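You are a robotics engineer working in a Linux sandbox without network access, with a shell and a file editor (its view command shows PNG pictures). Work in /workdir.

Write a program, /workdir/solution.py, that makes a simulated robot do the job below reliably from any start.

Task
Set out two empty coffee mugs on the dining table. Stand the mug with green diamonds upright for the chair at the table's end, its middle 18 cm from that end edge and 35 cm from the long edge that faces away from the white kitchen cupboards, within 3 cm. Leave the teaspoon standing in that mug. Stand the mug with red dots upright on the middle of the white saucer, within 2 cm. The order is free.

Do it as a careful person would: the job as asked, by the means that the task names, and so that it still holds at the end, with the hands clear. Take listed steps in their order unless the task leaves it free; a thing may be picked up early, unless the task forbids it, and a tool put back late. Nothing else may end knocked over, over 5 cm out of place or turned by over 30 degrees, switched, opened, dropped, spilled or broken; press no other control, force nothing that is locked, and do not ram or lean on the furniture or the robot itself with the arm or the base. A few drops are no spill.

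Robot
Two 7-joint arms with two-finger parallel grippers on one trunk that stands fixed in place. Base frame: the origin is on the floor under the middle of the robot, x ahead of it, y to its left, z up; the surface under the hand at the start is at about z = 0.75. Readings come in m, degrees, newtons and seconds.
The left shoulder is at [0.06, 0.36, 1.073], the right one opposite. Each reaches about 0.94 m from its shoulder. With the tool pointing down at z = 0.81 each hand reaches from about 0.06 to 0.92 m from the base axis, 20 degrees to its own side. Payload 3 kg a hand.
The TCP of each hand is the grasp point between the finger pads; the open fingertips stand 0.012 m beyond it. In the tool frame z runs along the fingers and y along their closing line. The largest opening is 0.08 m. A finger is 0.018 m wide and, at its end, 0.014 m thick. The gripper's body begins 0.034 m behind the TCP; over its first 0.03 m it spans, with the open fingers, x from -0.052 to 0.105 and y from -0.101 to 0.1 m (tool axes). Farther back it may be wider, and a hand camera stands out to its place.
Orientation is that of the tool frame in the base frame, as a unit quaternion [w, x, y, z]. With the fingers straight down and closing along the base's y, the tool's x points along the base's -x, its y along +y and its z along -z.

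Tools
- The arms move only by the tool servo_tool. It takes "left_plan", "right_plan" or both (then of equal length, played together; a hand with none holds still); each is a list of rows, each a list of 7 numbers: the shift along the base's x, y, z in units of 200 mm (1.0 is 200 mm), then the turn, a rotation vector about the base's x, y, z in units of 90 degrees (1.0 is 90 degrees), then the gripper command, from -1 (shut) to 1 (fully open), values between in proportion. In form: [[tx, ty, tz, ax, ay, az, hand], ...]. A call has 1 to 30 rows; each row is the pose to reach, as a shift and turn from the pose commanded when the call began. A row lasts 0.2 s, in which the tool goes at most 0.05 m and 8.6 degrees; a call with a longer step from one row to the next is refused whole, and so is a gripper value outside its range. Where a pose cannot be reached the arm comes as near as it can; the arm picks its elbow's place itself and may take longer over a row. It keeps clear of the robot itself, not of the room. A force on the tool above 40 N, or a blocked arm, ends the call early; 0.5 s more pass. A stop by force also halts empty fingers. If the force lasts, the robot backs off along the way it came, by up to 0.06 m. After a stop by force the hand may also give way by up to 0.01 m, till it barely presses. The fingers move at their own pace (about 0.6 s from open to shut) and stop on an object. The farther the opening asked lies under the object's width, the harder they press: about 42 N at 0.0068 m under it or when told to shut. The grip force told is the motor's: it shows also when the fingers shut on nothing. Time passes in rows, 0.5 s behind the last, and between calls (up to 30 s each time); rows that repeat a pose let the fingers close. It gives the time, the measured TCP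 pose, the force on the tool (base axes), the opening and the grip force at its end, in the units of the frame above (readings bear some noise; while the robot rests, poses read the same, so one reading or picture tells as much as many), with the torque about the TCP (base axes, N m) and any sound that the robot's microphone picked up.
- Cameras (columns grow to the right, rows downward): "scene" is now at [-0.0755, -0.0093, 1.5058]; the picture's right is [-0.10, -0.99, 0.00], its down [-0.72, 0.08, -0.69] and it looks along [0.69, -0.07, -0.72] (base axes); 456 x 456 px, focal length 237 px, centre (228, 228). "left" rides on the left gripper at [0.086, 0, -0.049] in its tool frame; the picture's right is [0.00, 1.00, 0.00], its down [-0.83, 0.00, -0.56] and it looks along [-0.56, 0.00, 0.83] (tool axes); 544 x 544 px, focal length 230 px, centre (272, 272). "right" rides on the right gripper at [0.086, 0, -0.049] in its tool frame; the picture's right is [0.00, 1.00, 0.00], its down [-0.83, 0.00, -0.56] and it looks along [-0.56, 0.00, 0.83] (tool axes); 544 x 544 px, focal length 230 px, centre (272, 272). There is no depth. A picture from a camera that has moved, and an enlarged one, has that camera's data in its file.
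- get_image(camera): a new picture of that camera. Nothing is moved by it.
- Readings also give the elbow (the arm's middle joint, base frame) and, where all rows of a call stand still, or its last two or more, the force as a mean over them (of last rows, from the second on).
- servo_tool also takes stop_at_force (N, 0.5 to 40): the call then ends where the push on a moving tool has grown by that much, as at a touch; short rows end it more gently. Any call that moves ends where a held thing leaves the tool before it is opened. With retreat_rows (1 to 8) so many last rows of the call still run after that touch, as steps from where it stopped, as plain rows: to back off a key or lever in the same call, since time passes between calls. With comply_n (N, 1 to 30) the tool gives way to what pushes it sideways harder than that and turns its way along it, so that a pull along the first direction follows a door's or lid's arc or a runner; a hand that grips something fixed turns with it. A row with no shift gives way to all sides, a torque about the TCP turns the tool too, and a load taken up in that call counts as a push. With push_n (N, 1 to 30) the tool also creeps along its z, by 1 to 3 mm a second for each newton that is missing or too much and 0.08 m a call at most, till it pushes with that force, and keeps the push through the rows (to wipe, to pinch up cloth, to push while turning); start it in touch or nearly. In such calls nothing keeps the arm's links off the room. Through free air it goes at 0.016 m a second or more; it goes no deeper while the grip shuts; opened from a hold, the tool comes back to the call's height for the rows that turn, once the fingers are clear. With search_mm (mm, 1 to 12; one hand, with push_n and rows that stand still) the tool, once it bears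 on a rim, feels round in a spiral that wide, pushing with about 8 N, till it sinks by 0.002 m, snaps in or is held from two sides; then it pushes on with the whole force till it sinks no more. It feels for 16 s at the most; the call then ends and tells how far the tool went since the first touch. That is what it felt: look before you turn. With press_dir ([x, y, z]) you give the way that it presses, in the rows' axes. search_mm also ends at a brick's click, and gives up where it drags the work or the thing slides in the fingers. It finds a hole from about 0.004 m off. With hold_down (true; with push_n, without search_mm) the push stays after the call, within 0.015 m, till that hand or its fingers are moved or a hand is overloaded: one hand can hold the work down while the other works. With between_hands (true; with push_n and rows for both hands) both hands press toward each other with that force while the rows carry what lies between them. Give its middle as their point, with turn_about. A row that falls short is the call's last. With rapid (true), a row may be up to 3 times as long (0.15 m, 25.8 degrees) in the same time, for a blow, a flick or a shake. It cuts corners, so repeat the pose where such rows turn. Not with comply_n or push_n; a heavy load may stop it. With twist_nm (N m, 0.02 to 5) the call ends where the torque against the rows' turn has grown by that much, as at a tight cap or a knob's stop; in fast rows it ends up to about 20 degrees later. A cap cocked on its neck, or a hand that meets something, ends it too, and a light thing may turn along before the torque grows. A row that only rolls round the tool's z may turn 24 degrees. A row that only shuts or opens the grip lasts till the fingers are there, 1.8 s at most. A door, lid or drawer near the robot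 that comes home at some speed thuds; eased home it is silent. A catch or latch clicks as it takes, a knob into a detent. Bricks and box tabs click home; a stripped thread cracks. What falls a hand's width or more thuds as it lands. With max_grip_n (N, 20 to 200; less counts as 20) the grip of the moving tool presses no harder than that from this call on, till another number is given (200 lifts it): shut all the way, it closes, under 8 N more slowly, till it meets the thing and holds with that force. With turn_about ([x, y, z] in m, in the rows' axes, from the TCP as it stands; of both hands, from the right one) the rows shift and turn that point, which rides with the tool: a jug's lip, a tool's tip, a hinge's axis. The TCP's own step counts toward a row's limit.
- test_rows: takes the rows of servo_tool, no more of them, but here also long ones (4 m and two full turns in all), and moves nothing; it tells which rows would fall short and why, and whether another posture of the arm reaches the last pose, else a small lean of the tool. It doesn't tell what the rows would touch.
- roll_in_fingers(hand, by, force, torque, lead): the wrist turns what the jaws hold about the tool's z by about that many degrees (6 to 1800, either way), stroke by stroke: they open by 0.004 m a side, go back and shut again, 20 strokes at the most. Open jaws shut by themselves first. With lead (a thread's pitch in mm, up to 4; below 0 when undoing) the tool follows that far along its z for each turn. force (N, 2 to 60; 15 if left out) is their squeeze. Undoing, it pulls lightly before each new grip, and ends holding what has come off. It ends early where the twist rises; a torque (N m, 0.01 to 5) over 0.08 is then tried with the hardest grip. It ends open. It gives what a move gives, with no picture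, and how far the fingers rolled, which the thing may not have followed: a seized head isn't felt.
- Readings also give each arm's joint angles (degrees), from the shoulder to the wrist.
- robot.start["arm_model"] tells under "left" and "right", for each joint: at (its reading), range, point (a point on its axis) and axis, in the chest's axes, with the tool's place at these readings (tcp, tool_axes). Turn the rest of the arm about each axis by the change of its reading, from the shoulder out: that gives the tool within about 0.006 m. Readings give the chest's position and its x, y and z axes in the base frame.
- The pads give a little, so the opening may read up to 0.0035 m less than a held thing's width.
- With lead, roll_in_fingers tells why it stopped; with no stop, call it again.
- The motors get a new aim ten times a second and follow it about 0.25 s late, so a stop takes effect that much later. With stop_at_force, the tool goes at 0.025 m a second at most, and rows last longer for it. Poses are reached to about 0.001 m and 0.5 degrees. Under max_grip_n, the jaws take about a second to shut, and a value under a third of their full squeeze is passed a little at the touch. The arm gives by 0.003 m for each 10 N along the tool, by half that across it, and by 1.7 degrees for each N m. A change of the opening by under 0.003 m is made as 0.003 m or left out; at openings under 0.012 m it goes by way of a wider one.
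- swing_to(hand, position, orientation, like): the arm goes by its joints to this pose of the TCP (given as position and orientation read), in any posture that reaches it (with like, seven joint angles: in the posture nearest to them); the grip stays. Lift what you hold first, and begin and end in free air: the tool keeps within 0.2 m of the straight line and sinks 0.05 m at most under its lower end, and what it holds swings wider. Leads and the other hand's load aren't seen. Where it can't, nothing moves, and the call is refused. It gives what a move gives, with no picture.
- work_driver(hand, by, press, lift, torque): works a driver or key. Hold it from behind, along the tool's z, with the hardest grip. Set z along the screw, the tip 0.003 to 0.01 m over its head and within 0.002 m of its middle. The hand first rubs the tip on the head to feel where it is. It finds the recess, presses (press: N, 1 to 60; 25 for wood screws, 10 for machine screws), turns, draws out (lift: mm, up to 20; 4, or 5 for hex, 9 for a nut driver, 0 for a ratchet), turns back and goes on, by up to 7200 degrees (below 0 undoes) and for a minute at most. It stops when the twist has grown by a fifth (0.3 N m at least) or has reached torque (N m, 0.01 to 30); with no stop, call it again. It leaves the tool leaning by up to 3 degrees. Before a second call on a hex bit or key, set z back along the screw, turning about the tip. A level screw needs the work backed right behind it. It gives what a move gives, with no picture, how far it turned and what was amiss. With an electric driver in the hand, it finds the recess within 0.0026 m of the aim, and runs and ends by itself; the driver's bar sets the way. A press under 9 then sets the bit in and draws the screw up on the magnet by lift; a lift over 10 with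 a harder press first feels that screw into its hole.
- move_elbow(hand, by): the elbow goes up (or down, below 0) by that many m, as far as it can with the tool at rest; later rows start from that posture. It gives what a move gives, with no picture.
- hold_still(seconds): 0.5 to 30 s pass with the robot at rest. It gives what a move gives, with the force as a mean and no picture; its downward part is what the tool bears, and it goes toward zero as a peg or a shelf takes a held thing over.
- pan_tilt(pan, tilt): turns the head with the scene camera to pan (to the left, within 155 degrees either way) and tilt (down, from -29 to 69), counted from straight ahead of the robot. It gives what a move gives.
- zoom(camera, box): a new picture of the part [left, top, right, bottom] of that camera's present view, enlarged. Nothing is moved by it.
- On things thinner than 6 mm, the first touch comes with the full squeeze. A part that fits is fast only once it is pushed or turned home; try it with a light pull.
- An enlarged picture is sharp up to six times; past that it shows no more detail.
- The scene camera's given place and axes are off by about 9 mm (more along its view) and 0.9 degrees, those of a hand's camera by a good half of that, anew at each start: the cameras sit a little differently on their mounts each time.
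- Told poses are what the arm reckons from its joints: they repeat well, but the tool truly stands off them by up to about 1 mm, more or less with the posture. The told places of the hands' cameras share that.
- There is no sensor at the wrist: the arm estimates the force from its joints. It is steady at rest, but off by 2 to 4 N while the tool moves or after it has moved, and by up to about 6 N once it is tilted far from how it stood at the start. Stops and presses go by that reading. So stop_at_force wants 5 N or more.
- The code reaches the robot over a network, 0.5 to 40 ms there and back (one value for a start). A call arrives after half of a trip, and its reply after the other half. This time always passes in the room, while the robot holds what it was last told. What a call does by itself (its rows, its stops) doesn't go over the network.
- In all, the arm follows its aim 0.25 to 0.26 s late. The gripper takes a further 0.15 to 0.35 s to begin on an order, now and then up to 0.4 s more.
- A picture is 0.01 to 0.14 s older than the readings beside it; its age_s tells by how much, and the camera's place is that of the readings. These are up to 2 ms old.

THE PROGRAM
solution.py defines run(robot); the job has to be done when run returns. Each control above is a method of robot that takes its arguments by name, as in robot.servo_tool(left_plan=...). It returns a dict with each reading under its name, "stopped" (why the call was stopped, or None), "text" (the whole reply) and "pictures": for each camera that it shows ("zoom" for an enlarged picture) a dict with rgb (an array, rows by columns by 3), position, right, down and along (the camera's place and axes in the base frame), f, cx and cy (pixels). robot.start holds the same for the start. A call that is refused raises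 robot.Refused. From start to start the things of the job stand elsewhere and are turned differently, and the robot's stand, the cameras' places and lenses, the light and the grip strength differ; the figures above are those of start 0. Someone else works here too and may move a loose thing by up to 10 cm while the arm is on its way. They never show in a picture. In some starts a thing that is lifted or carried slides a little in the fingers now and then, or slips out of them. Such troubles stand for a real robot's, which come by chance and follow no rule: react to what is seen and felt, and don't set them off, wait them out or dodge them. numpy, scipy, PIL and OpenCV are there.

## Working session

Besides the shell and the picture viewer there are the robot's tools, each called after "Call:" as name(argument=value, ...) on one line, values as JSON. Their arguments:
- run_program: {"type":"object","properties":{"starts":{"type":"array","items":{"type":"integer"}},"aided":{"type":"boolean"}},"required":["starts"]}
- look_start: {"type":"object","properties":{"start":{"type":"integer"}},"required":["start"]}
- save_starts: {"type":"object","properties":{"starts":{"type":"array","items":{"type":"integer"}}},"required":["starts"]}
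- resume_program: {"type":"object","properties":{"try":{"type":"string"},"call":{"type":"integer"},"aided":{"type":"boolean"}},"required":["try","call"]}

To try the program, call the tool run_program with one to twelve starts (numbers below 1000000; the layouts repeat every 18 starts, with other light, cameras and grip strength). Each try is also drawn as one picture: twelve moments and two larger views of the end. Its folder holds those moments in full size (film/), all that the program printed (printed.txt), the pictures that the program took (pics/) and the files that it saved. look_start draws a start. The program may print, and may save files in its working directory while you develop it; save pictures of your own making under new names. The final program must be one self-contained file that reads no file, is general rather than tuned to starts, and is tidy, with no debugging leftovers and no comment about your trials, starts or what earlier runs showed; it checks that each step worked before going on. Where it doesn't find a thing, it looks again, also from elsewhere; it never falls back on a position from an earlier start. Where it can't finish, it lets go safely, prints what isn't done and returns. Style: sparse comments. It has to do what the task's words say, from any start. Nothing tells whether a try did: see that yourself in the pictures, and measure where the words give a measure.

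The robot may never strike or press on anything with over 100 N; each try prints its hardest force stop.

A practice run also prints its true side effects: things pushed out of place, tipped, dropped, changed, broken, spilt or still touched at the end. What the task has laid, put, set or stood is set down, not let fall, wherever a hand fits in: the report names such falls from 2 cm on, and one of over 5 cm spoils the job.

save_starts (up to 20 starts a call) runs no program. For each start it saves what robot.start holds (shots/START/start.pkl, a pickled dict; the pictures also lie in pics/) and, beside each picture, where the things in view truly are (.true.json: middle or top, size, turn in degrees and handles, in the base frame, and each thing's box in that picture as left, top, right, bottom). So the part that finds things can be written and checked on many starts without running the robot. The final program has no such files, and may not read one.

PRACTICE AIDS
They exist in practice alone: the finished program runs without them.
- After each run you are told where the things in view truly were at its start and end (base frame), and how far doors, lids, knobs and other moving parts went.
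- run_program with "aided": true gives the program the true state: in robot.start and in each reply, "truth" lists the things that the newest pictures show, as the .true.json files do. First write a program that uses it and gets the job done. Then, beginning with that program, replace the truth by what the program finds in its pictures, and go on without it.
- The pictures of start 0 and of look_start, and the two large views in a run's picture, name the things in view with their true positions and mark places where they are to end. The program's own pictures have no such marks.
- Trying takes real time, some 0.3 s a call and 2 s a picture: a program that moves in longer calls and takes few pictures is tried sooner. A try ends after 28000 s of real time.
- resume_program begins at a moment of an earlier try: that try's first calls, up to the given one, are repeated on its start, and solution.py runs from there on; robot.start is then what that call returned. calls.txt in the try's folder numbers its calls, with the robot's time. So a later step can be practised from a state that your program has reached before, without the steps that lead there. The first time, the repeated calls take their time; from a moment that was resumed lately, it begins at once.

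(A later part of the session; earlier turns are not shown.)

```bash
cd /workdir && ls && wc -l src/* && cat build.sh ev.sh && cat src/e_job.py
```

```text
base.py
build.sh
data.py
debug_tail.py
dump.py
ev.sh
lv.py
mont.py
pics
runs
see.py
shots
solution.py
src
start0
t_all.py
t_br.py
t_cl.py
t_edge.py
t_gap.py
t_gaps.py
t_h.py
t_h2.py
t_hold.py
t_map.py
t_mask.py
t_opt.py
t_plan.py
t_scenes.py
t_see.py
t_slip.py
t_sp.py
t_sp2.py
t_st.py
t_tab.py
t_w.py
t_w2.py
   90 src/a_head.py
  512 src/b_see.py
  129 src/c_move.py
  240 src/d_plan.py
  284 src/e_job.py
 1255 total
#!/bin/bash
cd /workdir; cat src/[a-e]_*.py > see.py
if [ "$1" = final ]; then cp see.py solution.py; else cat see.py debug_tail.py > solution.py; fi
python3 -c "import solution"
#!/bin/bash
# compact events: drop survey moves
grep -v -e 'gather_views' runs/$1/events.txt | grep -v -E 'servo . [0-9]+ t [0-9.]+ \[ *[0-9.]+ +-?[0-9.]+ +1\.(0[4-9]|1)' | sed -E 's/np\.float64//g; s/array//g; s/ +/ /g; s/([0-9]\.[0-9]{3})[0-9]+/\1/g' | cut -c1-${2:-210}


# ---------------------------------------------------------------- the job

VIEWPOINTS = {"left": np.array([[0.66, 0.38, 1.05, -50, 5, 0], [0.68, 0.22, 1.08, 0, 25, 0],
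                                [0.50, 0.33, 1.12, 0, 15, 0]]),
              "right": np.array([[0.68, -0.30, 1.05, 50, 5, 0], [0.68, -0.12, 1.08, 0, 25, 0],
                                 [0.50, -0.35, 1.12, 0, 15, 0]])}
VIEW_SHIFTS = np.array([[0, 0, 0, 0, 0, 0], [-0.08, -0.04, -0.03, -25, -12, 0],
                        [0.04, -0.08, 0.0, 20, 8, 0]])
CLEAR_Z = 1.0
AIMS = {"dotted": "the dotted mug on the saucer", "diamond": "the diamond mug at its place",
        "spoon": "the teaspoon in the diamond mug"}


@dataclass
class Scene:
    table: Table
    saucer: np.ndarray
    dotted: Mug
    diamond: Mug
    spoon: Spoon = None
    contents: np.ndarray = None
    clutter: np.ndarray = None

    @property
    def goal(self):
        return self.table.spot(FROM_SIDE, FROM_END)

    def room(self, *without):
        clouds = {"clutter": self.clutter, "saucer": saucer_points(self.saucer),
                  "dotted": self.dotted.points(), "diamond": self.diamond.points(),
                  "spoon": self.spoon and self.spoon.points(), "contents": self.contents}
        return Room(self.table, [cloud for name, cloud in clouds.items()
                                 if name not in without and cloud is not None])

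    def undone(self):
        checks = {"dotted": distance(self.dotted.middle, self.saucer) < 0.010,
                  "diamond": distance(self.diamond.middle, self.goal) < 0.012,
                  "spoon": self.contents is not None}
        return [name for name, done in checks.items() if not done]


class Job:
    def __init__(self, robot):
        self.arms = [Arm(robot, "left"), Arm(robot, "right")]
        self.table, self.undone = None, list(AIMS)

    def park(self):
        for arm in self.arms:
            home, pose = VIEWPOINTS[arm.side][-1], arm.pose
            if pose[2] < CLEAR_Z:
                arm.try_move(lifted(pose, CLEAR_Z - pose[2]), step=0.025)
            if arm.pose[2] > CLEAR_Z - 0.05 and distance(pose, home) > 0.01:
                arm.grip = 1.0
                arm.try_move(home)
            if distance(arm.pose, home) < 0.01:
                arm.tidy_elbow()

    def make_way(self, busy):
        for arm in self.arms:
            if arm is not busy:
                arm.try_move(VIEWPOINTS[arm.side][-1] + [-0.05, 0.2 * arm.outward, 0.03, 0, 0, 0])

    def gather_views(self, shift):
        views = []
        for arm in self.arms:
            own, arm.grip = [], 1.0
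            for pose in VIEWPOINTS[arm.side] + shift * [1, arm.outward, 1, arm.outward, 1, 1]:
                arm.try_move(pose)
                own.append(arm.look())
            if shift.any():
                arm.try_move(VIEWPOINTS[arm.side][-1])
            if arm.mount is None:
                arm.mount = camera_mount(own)
            views += [v.remount(np.zeros(6) if arm.mount is None else arm.mount) for v in own]
        return views

    def survey(self, views):
        space, saucer = standing_space(views), find_saucer(views)
        if saucer is None:
            raise Impasse("the saucer was not found")
        dotted, diamond = (find_mug(views, space, saucer, colour) for colour in ("red", "green"))
        if not (dotted and diamond):
            raise Impasse("a mug was not found standing")
        self.table = self.table or find_table(views, [saucer, dotted.xy, diamond.xy])
        if not self.table:
            raise Impasse("the table's edges were not found")
        scene = Scene(self.table, saucer, dotted, diamond, find_spoon(views, self.table))
        if not scene.spoon:
            scene.contents = find_standing_spoon(views, diamond)
        scene.clutter = find_clutter(views, space, scene.room().tree.data)
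        return scene

    def options(self, scene):
        """Ways to go on, the simpler ones first: each is its whole cost, a plan and its action."""
        if "dotted" in self.undone:
            room = scene.room("dotted", "saucer")
            plan = plan_mug(self.arms, room, scene.dotted, scene.saucer, SAUCER_FLOOR)
            yield plan.cost, plan, self.move_dotted
        placing = None
        if "diamond" in self.undone:
            room = scene.room("diamond", "contents")
            placing = plan_mug(self.arms, room, scene.diamond, scene.goal, contents=scene.contents)
            yield placing.cost + (100 if scene.spoon else 0), placing, self.move_diamond
        if scene.spoon:
            yield from self.spoon_options(scene, placing)

    def spoon_options(self, scene, placing):
        """The spoon goes in as it lies or is laid aside first, for which the mug may have to yield."""
        arms, spoon, mug, room = self.arms, scene.spoon, scene.diamond, scene.room("spoon", "diamond")
        final = replace(mug, xy=scene.goal) if placing else mug

        def after_placing(extra, plan, action):
            if placing:
                return placing.cost + plan.cost + extra, placing, self.move_diamond
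            return plan.cost + extra, plan, action

        def aside(mug_at):
            return plan_spoon_aside(arms, room.plus(replace(mug, xy=mug_at).points()), spoon, places)
        yield after_placing(0, plan_spoon_into(arms, room, spoon, final), self.stand_spoon)
        places, left_to_do = open_places(arms, room, spoon, final), 0
        yield after_placing(1, aside(final.xy), self.lay_spoon_aside)
        if placing:
            left_to_do = min(placing.cost, plan_mug(arms, room, mug, scene.goal).cost, 50)
            plan = aside(mug.xy)
            yield plan.cost + left_to_do + 1.5, plan, self.lay_spoon_aside
        for spot in parking_spots(scene.room("diamond"), mug, spoon):
            plan = plan_mug(arms, scene.room("diamond"), mug, spot)
            yield plan.cost + aside(spot).cost + left_to_do + 5, plan, self.move_diamond

    def choose(self, scene):
        least, step = np.inf, None
        for cost, *option in self.options(scene):
            if cost < least:
                least, step = cost, option
            if least < 5:
                break
        if step is None:
            raise Impasse("no free way was found" if scene.spoon else "the teaspoon was not found")
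        return step

    def next_step(self):
        """Surveys the table, from more sides if need be, and picks a step; None when all is done."""
        views, reason = [], None
        for shift in VIEW_SHIFTS:
            views += self.gather_views(shift)
            try:
                scene = self.survey(views)
                self.undone = scene.undone()
                return (scene, *self.choose(scene)) if self.undone else None
            except Impasse as impasse:
                reason = impasse
        raise reason

    def pick(self, plan, opening, heights, sighted):
        """Comes down on a thing, correcting by a new picture before each stage."""
        arm, grasp = plan.arm, plan.grasp
        arm.grip = opening / 0.04 - 1
        arm.move(lifted(grasp, 2 * HOVER), lifted(grasp, HOVER))
        for height, allowed in zip(heights, (0.016, 0.009)):
            seen = sighted(arm.look(), grasp)
            if distance(seen, grasp) > allowed or abs(seen[3] - grasp[3]) > 8:
                raise Setback("the thing has moved")
            grasp = seen
            arm.move(lifted(grasp, height + 0.035), lifted(grasp, height), step=0.01, stop_at_force=8)
        return grasp

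    @contextmanager
    def holding(self, arm, grasp, opening):
        """Shuts the hand. After a setback, what it still holds goes back to where it was."""
        arm.open_to(0.0)
        trail = [lifted(grasp, 0.015)]

        def carry(goal, **options):
            if not EMPTY < arm.width < opening - 0.015:
                raise Setback("the fingers do not hold what they should")
            arm.move(goal, **{"step": 0.02, "turn": 6.0, **options})
            trail.append(goal)
        try:
            carry(trail[0], step=0.005)
            yield carry
        except Setback:
            if arm.width > EMPTY and arm.pose[2] > grasp[2] + 0.005:
                arm.try_move(*trail[::-1], step=0.02, turn=6.0)
                arm.feel_down(np.r_[arm.pose[:2], grasp[2], arm.pose[3:]])
            raise
        finally:
            arm.open_to(opening)

    def move_mug(self, plan, mug, saucer=None):
        arm, release = plan.arm, plan.release

        def sighted(view, _):
            xy, support = fit_mug([view], mug.xy, mug.foot)
            if support < 0.3:
                raise Setback("the mug is not where it was seen")
            return plan.grasp + np.r_[xy - mug.xy, 0, 0, 0, 0]
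        grasp = self.pick(plan, RIM_OPENING, (0.042, 0.0), sighted)
        with self.holding(arm, grasp, RIM_OPENING) as carry:
            for pose in [np.r_[grasp[:2], plan.route[0][2:]], *plan.route[1:]]:
                carry(pose)
            if saucer is not None:
                held = placed(in_tool(mug.points(), plan.grasp), arm.pose)
                xy, support = fit_saucer([arm.look().hide(held)], saucer)
                if support < 0.4 or distance(xy, saucer) > 0.014:
                    raise Setback("the saucer is not where it was seen")
                release = release + np.r_[xy - saucer, 0, 0, 0, 0]
            carry(lifted(release, 0.022), step=0.01, stop_at_force=8)
            arm.feel_down(release)

    def move_dotted(self, plan, scene):
        self.move_mug(plan, scene.dotted, scene.saucer)

    def move_diamond(self, plan, scene):
        self.move_mug(plan, scene.diamond)

    def pick_spoon(self, plan, spoon):
        def sighted(view, grasp):
            bowl = spoon.points()[spoon_outline(0)[:, 0] > NECK]
            if np.isnan(view.sample(view.light, bowl)).mean() > 0.25:
                return grasp
            seen, support = fit_spoon(view, spoon)
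            if support < 0.3:
                raise Setback("the spoon is not where it was seen")
            pose = plan.hold.pose(seen)
            pose[3] = grasp[3] + wrapped(pose[3] - grasp[3])
            return pose
        grasp = self.pick(plan, plan.hold.opening, (0.03, 0.012), sighted)
        if plan.arm.feel_down(grasp, -0.0008) > 0.003:
            raise Setback("the fingertips met something above the table")
        return grasp

    def lay_spoon_aside(self, plan, scene):
        grasp = self.pick_spoon(plan, scene.spoon)
        with self.holding(plan.arm, grasp, plan.hold.opening) as carry:
            for pose in [np.r_[grasp[:2], plan.route[0][2], grasp[3:]], *plan.route[1:]]:
                carry(pose)
            carry(lifted(plan.release, 0.012), step=0.01)
            plan.arm.feel_down(plan.release, -0.001)

    def stand_spoon(self, plan, scene):
        arm, mug, grasp = plan.arm, scene.diamond, self.pick_spoon(plan, scene.spoon)
        with self.holding(arm, grasp, 0.026) as carry:
            for pose in way_up(plan.hold, grasp, plan.release):
                carry(pose)
            view = arm.look()
            hold, support = fit_hold(view, plan.hold)
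            if support < 0.6 or arm.width < 0.0028:
                raise Setback("the spoon has turned in the fingers")
            view.hide(placed(hold.shape(spoon_outline(0.002)), arm.pose))
            xy, support = fit_mug([view], mug.xy)
            if support < 0.3 or distance(xy, mug.xy) > 0.014:
                raise Setback("the mug is not where it was seen")
            release = hanging_pose(hold, replace(mug, xy=xy), plan.release[3])
            carry(lifted(release, SPOON_HOVER))
            carry(lifted(release, 0.015), step=0.01, stop_at_force=8)
            arm.feel_down(release, 0.0)
        back = arm.pose - np.r_[0.06 * tool_axes(arm.pose)[:, 2], 0, 0, 0]
        arm.move(back, step=0.008)

    def work(self, steps=30):
        for steps_left in range(steps, -1, -1):
            self.park()
            step = self.next_step()
            if step is None or not steps_left:
                return
            scene, plan, action = step
            self.make_way(plan.arm)
            plan.arm.tried.append(plan.grasp)
            try:
                action(plan, scene)
            except Setback as setback:
                print("Looking again:", setback)


def run(robot):
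    job = Job(robot)
    try:
        job.work()
    except Impasse as impasse:
        print("Giving up:", impasse)
    job.park()
    print("Not done: " + "; ".join(AIMS[name] for name in job.undone) if job.undone else "Done.")
```

```bash
cd /workdir && cat src/d_plan.py
```

```text
# ---------------------------------------------------------------- planning

ROOMY, TIGHTEST = 0.035, 0.008
HOVER, CARRY = 0.10, 0.035
RIM_OPENING, EMPTY = 0.036, 0.0005
SPOON_LEAN, SPOON_HOVER, LEANING_HOLD = 14.0, 0.105, Hold(-0.027, 30)


def box(xs, ys, zs, spacing=0.012):
    points = lattice(*[np.linspace(a, b, int((b - a) / spacing) + 2) for a, b in (xs, ys, zs)])
    return points[((points == points.min(0)) | (points == points.max(0))).any(1)]


def hand_shape(opening):
    """Points on the hand in the tool frame: fingers, body, cable box, camera and wrist."""
    finger = np.array([[x, opening / 2 + y * np.interp(z, [-0.034, 0], [0.028, 0.015]), z]
                       for x, y, z in product((-0.009, 0.009), (0, 1), np.linspace(-0.034, 0.012, 6))])
    return np.vstack([finger, finger * [1, -1, 1],
                      box((-0.02, 0.02), (-0.103, 0.103), (-0.11, -0.034)),
                      box((-0.053, -0.029), (-0.017, 0.017), (-0.083, -0.042)),
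                      box((0.076, 0.11), (-0.013, 0.013), (-0.093, -0.05)),
                      box((-0.075, 0.075), (-0.075, 0.075), (-0.17, -0.115), 0.03)])


def crowding(gaps):
    return np.where(gaps < TIGHTEST, np.inf, ((ROOMY - gaps) / 0.01) ** 2)


class Room:
    """What is in the way, as points."""

    def __init__(self, table, clouds):
        self.table, self.tree = table, cKDTree(np.vstack(list(clouds)))

    def plus(self, cloud):
        return Room(self.table, [self.tree.data, cloud])

    def gaps_at(self, points, radius=0.0):
        gaps = self.tree.query(points, distance_upper_bound=ROOMY + radius)[0]
        return np.minimum(gaps - radius, ROOMY)

    def gaps(self, shape, poses):
        return self.gaps_at(placed(shape, np.array(poses))).min(-1)

    def crowding(self, shape, poses):
        return crowding(self.gaps(shape, poses))

    def route(self, shape, grasp, release, lowest):
        """A low way over the table round what stands on it: cost and poses."""
        across = np.cross(release[:3] - grasp[:3], raised(1))
        across = np.r_[across / (np.linalg.norm(across) + 1e-9), 0, 0, 0]
        allowed = min(0.015, self.gaps(shape, [grasp, release]).min() - 0.002)
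        options = sorted(
            (200 * max(lift - 0.04, 0) + 50 * (lift - lowest) + 8 * abs(aside) + abs(share - 0.5),
             lift, aside, share)
            for lift, aside, share in product(
                (lowest, lowest + 0.025, 0.125), np.arange(-0.2, 0.21, 0.05), (0.5, 0.2, 0.8)))
        best = np.inf, None
        for cost, lift, aside, share in options:
            via = grasp + share * (release - grasp) + aside * across
            if cost >= best[0] or self.table.inset(via) < 0.03:
                continue
            poses = [lifted(pose, lift) for pose in (grasp, via, release)]
            gaps = self.gaps(shape, between(poses, 0.025, 12))
            cost += ((ROOMY - gaps.min()) / 0.01) ** 2 / 2 + np.mean(((ROOMY - gaps) / 0.01) ** 2)
            if gaps.min() >= allowed and cost < best[0]:
                best = cost, poses
        return best


@dataclass
class Plan:
    cost: float
    arm: Arm = None
    grasp: np.ndarray = None
    release: np.ndarray = None
    shape: np.ndarray = None
    hold: Hold = None
    route: list = None


def cheapest(plans, count):
    return sorted((p for p in plans if np.isfinite(p.cost)), key=lambda p: p.cost)[:count]


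def with_strain(plans, room, path):
    for arm in {p.arm for p in plans}:
        own = [p for p in plans if p.arm is arm]
        for plan, cost in zip(own, arm.strain(np.array([path(p) for p in own]), room)):
            plan.cost += cost + 2 * sum(
                distance(plan.grasp, tried) < 0.015 and abs(plan.grasp[3] - tried[3]) < 12
                for tried in arm.tried)
    return plans


def with_route(plans, room, lowest):
    """The best of these carrying plans, once the arm's strain and the way across are counted."""
    plans = with_strain(cheapest(plans, 600), room, lambda p: [
        lifted(p.grasp, 2 * HOVER), p.grasp, lifted(p.release, CARRY), p.release])
    best = Plan(np.inf)
    for plan in cheapest(plans, 10):
        if plan.cost < best.cost:
            cost, route = room.route(plan.shape, plan.grasp, plan.release, lowest)
            best = min(best, replace(plan, cost=plan.cost + cost, route=route), key=lambda p: p.cost)
    return best


def rim_pose(mug, bearing, yaw, pitch):
    tcp = point(mug.xy, mug.foot + MUG_H - 0.018) + (MUG_R - 0.0035) * heading(bearing)
    return np.array([*tcp, yaw, pitch, 0])


def plan_mug(arms, room, mug, goal, foot=0.0, contents=None):
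    """Chooses a pinch of the rim that is clear of the handle and free at both ends."""
    hand, plans = hand_shape(RIM_OPENING), []
    turns = np.array([0, -30, 30, -60, 60, -100, 100, -150, 150])
    for bearing, side, pitch in product(mug.handle + np.arange(50, 311, 20), (-90, 90), (0, -15, 15)):
        grasp = rim_pose(mug, bearing, bearing + side, pitch)
        if contents is not None and cKDTree(contents).query(placed(hand, grasp))[0].min() < 0.012:
            continue
        cost = room.crowding(hand, [grasp])[0] + abs(pitch) / 10
        if np.isinf(cost):
            continue
        shape = np.vstack([hand, in_tool(mug.points(), grasp)])
        releases = [rim_pose(replace(mug, xy=goal - OFF_CENTRE * heading(mug.handle + t)[:2], foot=foot),
                             bearing + t, grasp[3] + t, pitch) for t in turns]
        costs = cost + room.crowding(shape, releases) + np.abs(turns) / 60
        for arm in arms:
            unwind = arm.unwound(grasp) - grasp
            plans += [Plan(c + abs(grasp[3] + unwind[3]) / 150, arm, grasp + unwind, r + unwind, shape)
                      for c, r in zip(costs, releases)]
    return with_route(plans, room, CARRY)


def parking_spots(room, mug, spoon):
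    """A few free spots near the mug but well away from the spoon."""
    xs, ys = np.arange(0.44, 0.86, 0.02), np.arange(-0.4, 0.4, 0.02)
    spots = lattice(xs, ys, [TABLE_Z + 0.05])
    to_mug, to_spoon = (np.linalg.norm(spots[:, :2] - thing.xy, axis=1) for thing in (mug, spoon))
    merit = 8 - crowding(room.gaps_at(spots, HANDLE_R)) - 8 * to_mug - 40 * np.maximum(0.3 - to_spoon, 0)
    merit[room.table.inset(spots) < 0.09] = 0
    return [xy for _, xy in peaks(merit.reshape(len(xs), -1), xs, ys, 3, 0.09)]


def hanging_pose(hold, mug, yaw):
    """The tool's pose with the spoon standing in the mug, its handle leaning away from the hand."""
    pose = np.array([0, 0, 0, yaw, hold.pitch + SPOON_LEAN - 90, 0])
    tip = placed(hold.shape(np.array([[TIP, 0, 0.009]])), pose)[0]
    pose[:3] = point(mug.xy, MUG_FLOOR + 0.001) + 0.010 * heading(yaw) - tip
    return pose


def way_up(hold, grasp, release):
    """Rears the spoon up with its tip close over the table, then brings it above the mug."""
    poses = [grasp + [0, 0, 0.015 + (TIP - hold.along) * np.sin(np.radians(angle)), 0, -angle, 0]
             for angle in np.linspace(0, 90 - SPOON_LEAN, 4)[1:]]
    hover = lifted(release, SPOON_HOVER)
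    return [*poses, lifted(poses[-1], hover[2] - poses[-1][2]), hover]


def spoon_path(plan):
    return [lifted(plan.grasp, 2 * HOVER), plan.grasp,
            *way_up(plan.hold, plan.grasp, plan.release), plan.release]


def brink(table, spoon):
    """The cost of lifting the spoon where it could bounce off the table."""
    return 25 * max(0.2 - table.inset(spoon.xy), 0)


def spoon_pinches(arms, room, spoon, holds):
    """The best of these holds for hands coming down on the lying spoon; each has a cost."""
    plans = []
    for hold, cost in holds:
        grasp, held, hand = hold.pose(spoon), hold.shape(spoon_outline(0)), hand_shape(hold.opening)
        cost += room.crowding(hand, [grasp])[0]
        if hold.skew:
            swing = [grasp - [0, 0, 0, back, 0, 0] for back in (0, hold.skew / 3, hold.skew * 2 / 3)]
            cost += room.crowding(held, swing).max() / 2
        plans += [Plan(cost, arm, arm.unwound(grasp), shape=np.vstack([hand, held]), hold=hold)
                  for arm in arms]
    plans = with_strain(cheapest(plans, 500), room, lambda p: [lifted(p.grasp, 2 * HOVER), p.grasp])
    return cheapest(plans, 16)


def plan_spoon_into(arms, room, spoon, mug):
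    """Chooses a leaning pinch of the handle, from which the wrist can stand the spoon up."""
    with_mug, plans = room.plus(mug.points()), []
    holds = [(replace(LEANING_HOLD, pitch=pitch), abs(pitch - 30) / 5 + brink(room.table, spoon))
             for pitch in (30, 35, 24, 18)]
    for pinch in spoon_pinches(arms, with_mug, spoon, holds):
        releases = [pinch.arm.unwound(hanging_pose(pinch.hold, mug, yaw)) for yaw in range(0, 360, 20)]
        plans += [replace(pinch, cost=pinch.cost + cost + abs(pinch.grasp[3] - release[3]) / 120,
                          release=release)
                  for release, cost in zip(releases, room.crowding(pinch.shape, releases))]
    plans = cheapest(with_strain(cheapest(plans, 300), with_mug, spoon_path), 10)
    for plan in plans:
        path = spoon_path(plan)
        plan.cost += max(with_mug.crowding(plan.shape, between(path[2:-2], 0.03)).max(),
                         room.crowding(plan.shape, between(path[-3:-1], 0.03)).max())
    return min(plans, key=lambda p: p.cost, default=Plan(np.inf))


def open_places(arms, room, spoon, mug):
    """Places on the open table from which the spoon goes well into the mug, with their costs."""
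    room, hand, plans = room.plus(mug.points()), hand_shape(0.05), []
    for x, y, yaw in lattice(np.arange(0.44, 0.78, 0.04), np.arange(-0.32, 0.26, 0.04),
                             np.arange(100, 301, 40)):
        place = Spoon(np.array([x, y]), yaw)
        clear = room.gaps_at(place.points(), 0.015).min()
        if clear < TIGHTEST or room.table.inset(place.xy) < 0.09:
            continue
        grasp = LEANING_HOLD.pose(place)
        clear = min(clear, room.gaps(hand, [grasp, *way_up(LEANING_HOLD, grasp, grasp)[1:3]]).min())
        cost = 2 * crowding(clear) + brink(room.table, place) + 3 * distance(place.xy, spoon.xy)
        for arm in arms:
            release = hanging_pose(LEANING_HOLD, mug, -80 * arm.outward)
            plans.append(Plan(cost, arm, arm.unwound(grasp), release, place, LEANING_HOLD))
    costs = {}
    for plan in cheapest(with_strain(cheapest(plans, 700), room, spoon_path), 200):
        costs.setdefault(id(plan.shape), (plan.shape, plan.cost))
    return list(costs.values())


def plan_spoon_aside(arms, room, spoon, places):
    """Chooses a free pinch of the spoon and a place to lay it. Only the bowl bears a skew well."""
    pinches = [(BOWL, skew, (skew / 45) ** 2) for skew in range(-60, 61, 15)]
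    pinches += [(along, skew, 1 + abs(skew) / 3)
                for along, skew in product((0.003, -0.012, -0.025, -0.04), (0, -20, 20, -40, 40))]
    holds = [(Hold(along, pitch, flip, skew), cost + abs(pitch) / 25)
             for (along, skew, cost), pitch, flip in product(
                 pinches, (0, -12, -22, 15, 30), (False, True))]
    plans = []
    for pinch, (place, cost) in product(spoon_pinches(arms, room, spoon, holds), places):
        release = pinch.arm.unwound(replace(pinch.hold, skew=0.0).pose(place))
        cost += room.crowding(pinch.shape, [release])[0] + abs(pinch.grasp[3] - release[3]) / 120
        plans.append(replace(pinch, cost=pinch.cost + cost, release=release))
    return with_route(plans, room, 0.018)
```

```bash
cd /workdir && cat src/a_head.py src/c_move.py debug_tail.py
```

```text
"""Sets out two mugs and a teaspoon on the dining table.

The hand cameras survey the table before every step; the next step follows from what they show.
A pose is [x, y, z, yaw, pitch, roll] in metres and degrees, with zero angles for fingers down.
"""
from contextlib import contextmanager, suppress
from dataclasses import dataclass, replace
from itertools import product

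import cv2
import numpy as np
from scipy import ndimage
from scipy.optimize import least_squares
from scipy.spatial import cKDTree
from scipy.spatial.transform import Rotation

TABLE_Z = 0.75
FROM_END, FROM_SIDE = 0.18, 0.35
MUG_R, MUG_H, MUG_WALL, MUG_FLOOR, HANDLE_R = 0.040, 0.088, 0.005, 0.009, 0.072
SAUCER_R, SAUCER_H, SAUCER_FLOOR = 0.070, 0.020, 0.008
# The teaspoon from handle end to tip: place along it, half width, height when it lies.
SPOON = np.array([
    [-0.069, 0.0030, 0.002], [-0.047, 0.0037, 0.003], [-0.020, 0.0032, 0.007],
    [0.016, 0.0022, 0.013], [0.024, 0.0025, 0.012], [0.029, 0.0090, 0.010],
    [0.037, 0.0130, 0.009], [0.047, 0.0145, 0.009], [0.057, 0.0125, 0.009],
    [0.065, 0.0080, 0.009], [0.070, 0.0035, 0.009]])
NECK, BOWL, TIP = 0.025, 0.047, 0.07
FINGERS_DOWN = np.diag([-1.0, 1.0, -1.0])
OFF_CENTRE = 0.005  # a mug with its handle has its middle a little off its axis


class Setback(Exception):
    """A step did not work out; the table has to be surveyed again."""


class Impasse(Setback):
    """Nothing can be done with what the survey shows."""


def heading(degrees):
    a = np.radians(degrees)
    return np.stack([np.cos(a), np.sin(a), np.zeros_like(a)], -1)


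def point(xy, height=0.0):
    return np.array([xy[0], xy[1], TABLE_Z + height])


def raised(height):
    return np.array([0.0, 0.0, height])


def distance(a, b):
    return float(np.linalg.norm(np.asarray(a)[:2] - np.asarray(b)[:2]))


def wrapped(degrees):
    return (degrees + 180.0) % 360.0 - 180.0


def lattice(*axes):
    return np.stack(np.meshgrid(*axes, indexing="ij"), -1).reshape(-1, len(axes))


def frame(yaw, pitch=0.0, roll=0.0):
    angles = np.stack(np.broadcast_arrays(yaw, roll, pitch), -1)
    return Rotation.from_euler("ZXY", angles, degrees=True).as_matrix()


def tool_axes(pose):
    return frame(*pose.T[3:]) @ FINGERS_DOWN


def pose_of(position, axes, near_yaw):
    yaw, roll, pitch = Rotation.from_matrix(axes @ FINGERS_DOWN).as_euler("ZXY", degrees=True)
    return np.array([*position, near_yaw + wrapped(yaw - near_yaw), pitch, roll])


def lifted(pose, height):
    return pose + [0, 0, height, 0, 0, 0]


def placed(points, pose):
    return pose[..., None, :3] + points @ np.swapaxes(tool_axes(pose), -1, -2)


def in_tool(points, pose):
    return (points - pose[:3]) @ tool_axes(pose)




# ---------------------------------------------------------------- moving

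def between(poses, step, turn=7.0):
    """Poses from the second to the last, filled in so that no stride is longer than these."""
    filled = []
    for a, b in zip(poses, poses[1:]):
        count = max(np.linalg.norm((b - a)[:3]) / step, np.linalg.norm((b - a)[3:]) / turn, 1)
        filled.extend(np.linspace(a, b, int(np.ceil(count)) + 1)[1:])
    return np.array(filled)


class Arm:
    def __init__(self, robot, side):
        self.robot, self.side, self.reply = robot, side, robot.start
        self.outward = 1 if side == "left" else -1
        self.grip, self.yaw, self.mount, self.tried = 1.0, 0.0, None, []
        model, chest = robot.start["arm_model"][side], np.array(robot.start["chest axes"])
        self.rest, self.limits = np.array(model["at"]), np.array(model["range"])
        self.pivots = robot.start["chest position"] + np.array(model["point"]) @ chest
        self.hinges = np.array(model["axis"]) @ chest
        self.first_pose = self.pose

    def read(self, name):
        return self.reply[f"{self.side}_{name}"]

    @property
    def pose(self):
        axes = Rotation.from_quat(np.roll(self.read("orientation"), -1)).as_matrix()
        return pose_of(self.read("position"), axes, self.yaw)

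    @property
    def width(self):
        return self.read("gripper_width")

    def unwound(self, pose):
        """The same pose with its yaw in the span that this wrist can turn through."""
        middle = -66 * self.outward
        return np.r_[pose[:3], middle + wrapped(pose[3] - middle), pose[4:]]

    def servo(self, rows, **options):
        try:
            self.reply = self.robot.servo_tool(**{f"{self.side}_plan": rows}, **options)
        except self.robot.Refused as refusal:
            self.reply = {**self.reply, "stopped": str(refusal)}

    def try_move(self, *goals, step=0.04, turn=7.0, **options):
        """Moves through the goals; False if the move was stopped on the way."""
        poses = between([self.pose, *goals], step, turn)
        for part in np.array_split(poses, -(-len(poses) // 22)):
            start = self.pose
            turns = Rotation.from_matrix(tool_axes(part) @ tool_axes(start).T).as_rotvec(degrees=True)
            rows = np.c_[(part[:, :3] - start[:3]) / 0.2, turns / 90, np.full(len(part), self.grip)]
            self.servo(rows.tolist(), **options)
            self.yaw = self.pose[3]
            if self.reply["stopped"]:
                return False
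        return True

    def move(self, *goals, **options):
        if not self.try_move(*goals, **options):
            raise Setback(self.reply["stopped"])
        miss = self.pose - goals[-1]
        if np.linalg.norm(miss[:3]) > 0.008 or np.linalg.norm(miss[3:]) > 4:
            raise Setback(f"the {self.side} hand fell short of its goal")

    def feel_down(self, goal, past=0.004):
        """Sinks slowly past the goal until something bears; gives the height left to the goal."""
        self.try_move(lifted(goal, -past), step=0.0015, stop_at_force=6)
        return self.pose[2] - goal[2]

    def open_to(self, opening):
        self.grip = opening / 0.04 - 1
        self.servo([[0.0] * 6 + [self.grip]])

    def tidy_elbow(self):
        """Brings a stray elbow back up, with the tool where it is."""
        if abs(self.read("joint angles")[2] - self.rest[2]) > 15:
            with suppress(self.robot.Refused):
                self.reply = self.robot.swing_to(
                    hand=self.side, position=self.read("position"),
                    orientation=self.read("orientation"), like=self.rest.tolist())

    def look(self):
        picture = self.robot.get_image(camera=self.side)["pictures"][self.side]
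        return View(picture, self.pose, self.width, np.zeros(6) if self.mount is None else self.mount)

    def kinematics(self, joints):
        """Tool position and axes, Jacobian and wrist position for each row of joint angles."""
        turn, shift = np.tile(np.eye(3), (len(joints), 1, 1)), np.zeros((len(joints), 3))
        hinges, pivots = [], []
        for k in range(7):
            hinges.append(turn @ self.hinges[k])
            pivots.append(turn @ self.pivots[k] + shift)
            angles = np.radians(joints[:, k:k + 1] - self.rest[k])
            turn = Rotation.from_rotvec(hinges[k] * angles).as_matrix() @ turn
            shift = pivots[k] - turn @ self.pivots[k]
        tcp = turn @ self.first_pose[:3] + shift
        jacobian = np.stack([np.c_[np.cross(h, tcp - p), 0.3 * h] for h, p in zip(hinges, pivots)], -1)
        return tcp, turn @ tool_axes(self.first_pose), jacobian, pivots[5]

    def strain(self, paths, room):
        """Follows paths [path, goal, 6] in the model; costs limits, haste and straight joints."""
        joints = np.tile(self.read("joint angles"), (len(paths), 1))
        paths = np.concatenate([np.tile(self.pose, (len(paths), 1, 1)), paths], 1)
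        cost = np.zeros(len(paths))
        for a, b in zip(paths.swapaxes(0, 1), paths.swapaxes(0, 1)[1:]):
            span = np.maximum(np.linalg.norm((b - a)[:, :3], axis=1) / 0.04,
                              np.linalg.norm((b - a)[:, 3:], axis=1) / 7)
            count = int(min(span.max(), 16)) + 1
            for goal in np.linspace(a, b, count + 1)[1:]:
                before, goal_axes = joints, tool_axes(goal)
                for _ in range(3):
                    tcp, axes, jacobian, wrist = self.kinematics(joints)
                    twist = Rotation.from_matrix(goal_axes @ axes.swapaxes(1, 2)).as_rotvec()
                    error = np.c_[goal[:, :3] - tcp, 0.3 * twist]
                    damped = jacobian @ jacobian.swapaxes(1, 2) + 1e-4 * np.eye(6)
                    change = jacobian.swapaxes(1, 2) @ np.linalg.solve(damped, error[..., None])
                    joints = joints + np.clip(np.degrees(change[..., 0]), -30, 30)
                margin = np.minimum(joints - self.limits[:, 0], self.limits[:, 1] - joints).min(1)
                haste = np.abs(joints - before).max(1) / np.maximum(span / count, 0.3)
                now = ((np.maximum(25 - margin, 0) / 10) ** 2 + (np.maximum(haste - 15, 0) / 8) ** 2
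                       + (np.maximum(60 - joints[:, 3], 0) / 12) ** 2
                       + (np.maximum(25 - np.abs(joints[:, 5]), 0) / 6) ** 2
                       + crowding(room.gaps_at(wrist, 0.075)))
                cost = np.maximum(cost, now)
                cost[(margin < 3) | (np.linalg.norm(error, axis=1) > 0.003)] = np.inf
        return cost


# ======== DEBUG WRAPPER (development only) ========
import pickle as _pk, sys as _sys, time as _time
np.set_printoptions(precision=3, suppress=True, linewidth=200)
_LOG, _EV = [], []
def _say(*a):
    _EV.append(' '.join(str(x) for x in a))
_look = Arm.look
def _dlook(self):
    r = self.robot.get_image(camera=self.side); p = r["pictures"][self.side]
    _LOG.append(dict(pic=dict(p), pose=self.pose, opening=self.width, side=self.side, tag=_sys._getframe(1).f_code.co_name,
                     truth=r.get('truth') or self.reply.get('truth'), ev=len(_EV), joints=self.read('joint angles')))
    _say('look', len(_LOG)-1, self.side, _LOG[-1]['tag'])
    return View(p, self.pose, self.width, np.zeros(6) if self.mount is None else self.mount)
Arm.look = _dlook
_servo = Arm.servo
def _dservo(self, rows, **o):
    _servo(self, rows, **o)
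    _say('  servo', self.side[0], len(rows), 't', self.reply['clock'], self.pose, 'w', self.width, 'F', self.read('ft_force'), 'j', np.round(self.read('joint angles')).astype(int), (self.reply['stopped'] or '')[:90], self.reply.get('sound') or '')
Arm.servo = _dservo
def _wrap(name, show):
    f = globals()[name]
    def g(*a, **k):
        t = _time.process_time(); r = f(*a, **k)
        if _sys._getframe(1).f_code.co_name not in ('find_mug', 'find_spoon', 'find_saucer', '<genexpr>', '<listcomp>'):
            _say(name, show(r), f'{_time.process_time()-t:.1f}s')
        return r
    globals()[name] = g
def _sp(p): return f"{p.cost:.1f}" + ('' if p.arm is None else f" {p.arm.side} {p.grasp} {p.release} {p.hold or ''}" + (f" lift {p.route[0][2]-p.grasp[2]:.3f} via {p.route[1][:2]}" if p.route else ''))
for _n in ('fit_mug', 'fit_saucer', 'fit_spoon', 'fit_hold', 'find_mug', 'find_saucer', 'find_spoon', 'find_table'): _wrap(_n, repr)
for _n in ('plan_mug', 'plan_spoon_into', 'plan_spoon_aside'): _wrap(_n, _sp)
def _step(name):
    f = getattr(Job, name)
    def g(self, plan, *a):
        _say('STEP', name); print(name.replace('move_','')[:5], f'{plan.cost:.0f}{plan.arm.side[0]}', end='; ')
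        try: return f(self, plan, *a)
        except Setback as e:
            _say('SETBACK', e); raise
    setattr(Job, name, g)
for _n in ('move_dotted', 'move_diamond', 'lay_spoon_aside', 'stand_spoon'): _step(_n)
_init = Job.__init__
def _dinit(self, robot):
    _init(self, robot); globals()['_JOB'] = self
Job.__init__ = _dinit
_te = Arm.tidy_elbow
def _dte(self):
    j = np.round(self.read('joint angles')); _te(self)
    if np.abs(j - self.read('joint angles')).max() > 1 or abs(j[2]-self.rest[2]) > 15: _say('  elbow', self.side[0], j, np.round(self.read('joint angles')), self.pose)
Arm.tidy_elbow = _dte
_sv = Job.survey
def _dsv(self, views):
    try: sc = _sv(self, views)
    except Impasse as e:
        _say('IMPASSE', e); print('IMP', e, end='; '); raise
    _say('SURVEY', len(views), sc.undone(), 'lying', round(SCORES['lying'], 2), 'standing', None if sc.spoon else round(SCORES['standing'], 2),
         'err', np.round(1e3*(sc.dotted.middle - sc.saucer)), np.round(1e3*(sc.diamond.middle - sc.goal)))
    return sc
Job.survey = _dsv
_run = run
def run(robot):
    try: _run(robot)
    except SystemExit: pass
    finally:
        _pk.dump(dict(views=_LOG, mounts={a.side: a.mount for a in _JOB.arms}), open('log.pkl', 'wb'))
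        open('events.txt', 'w').write('\n'.join(_EV))
```

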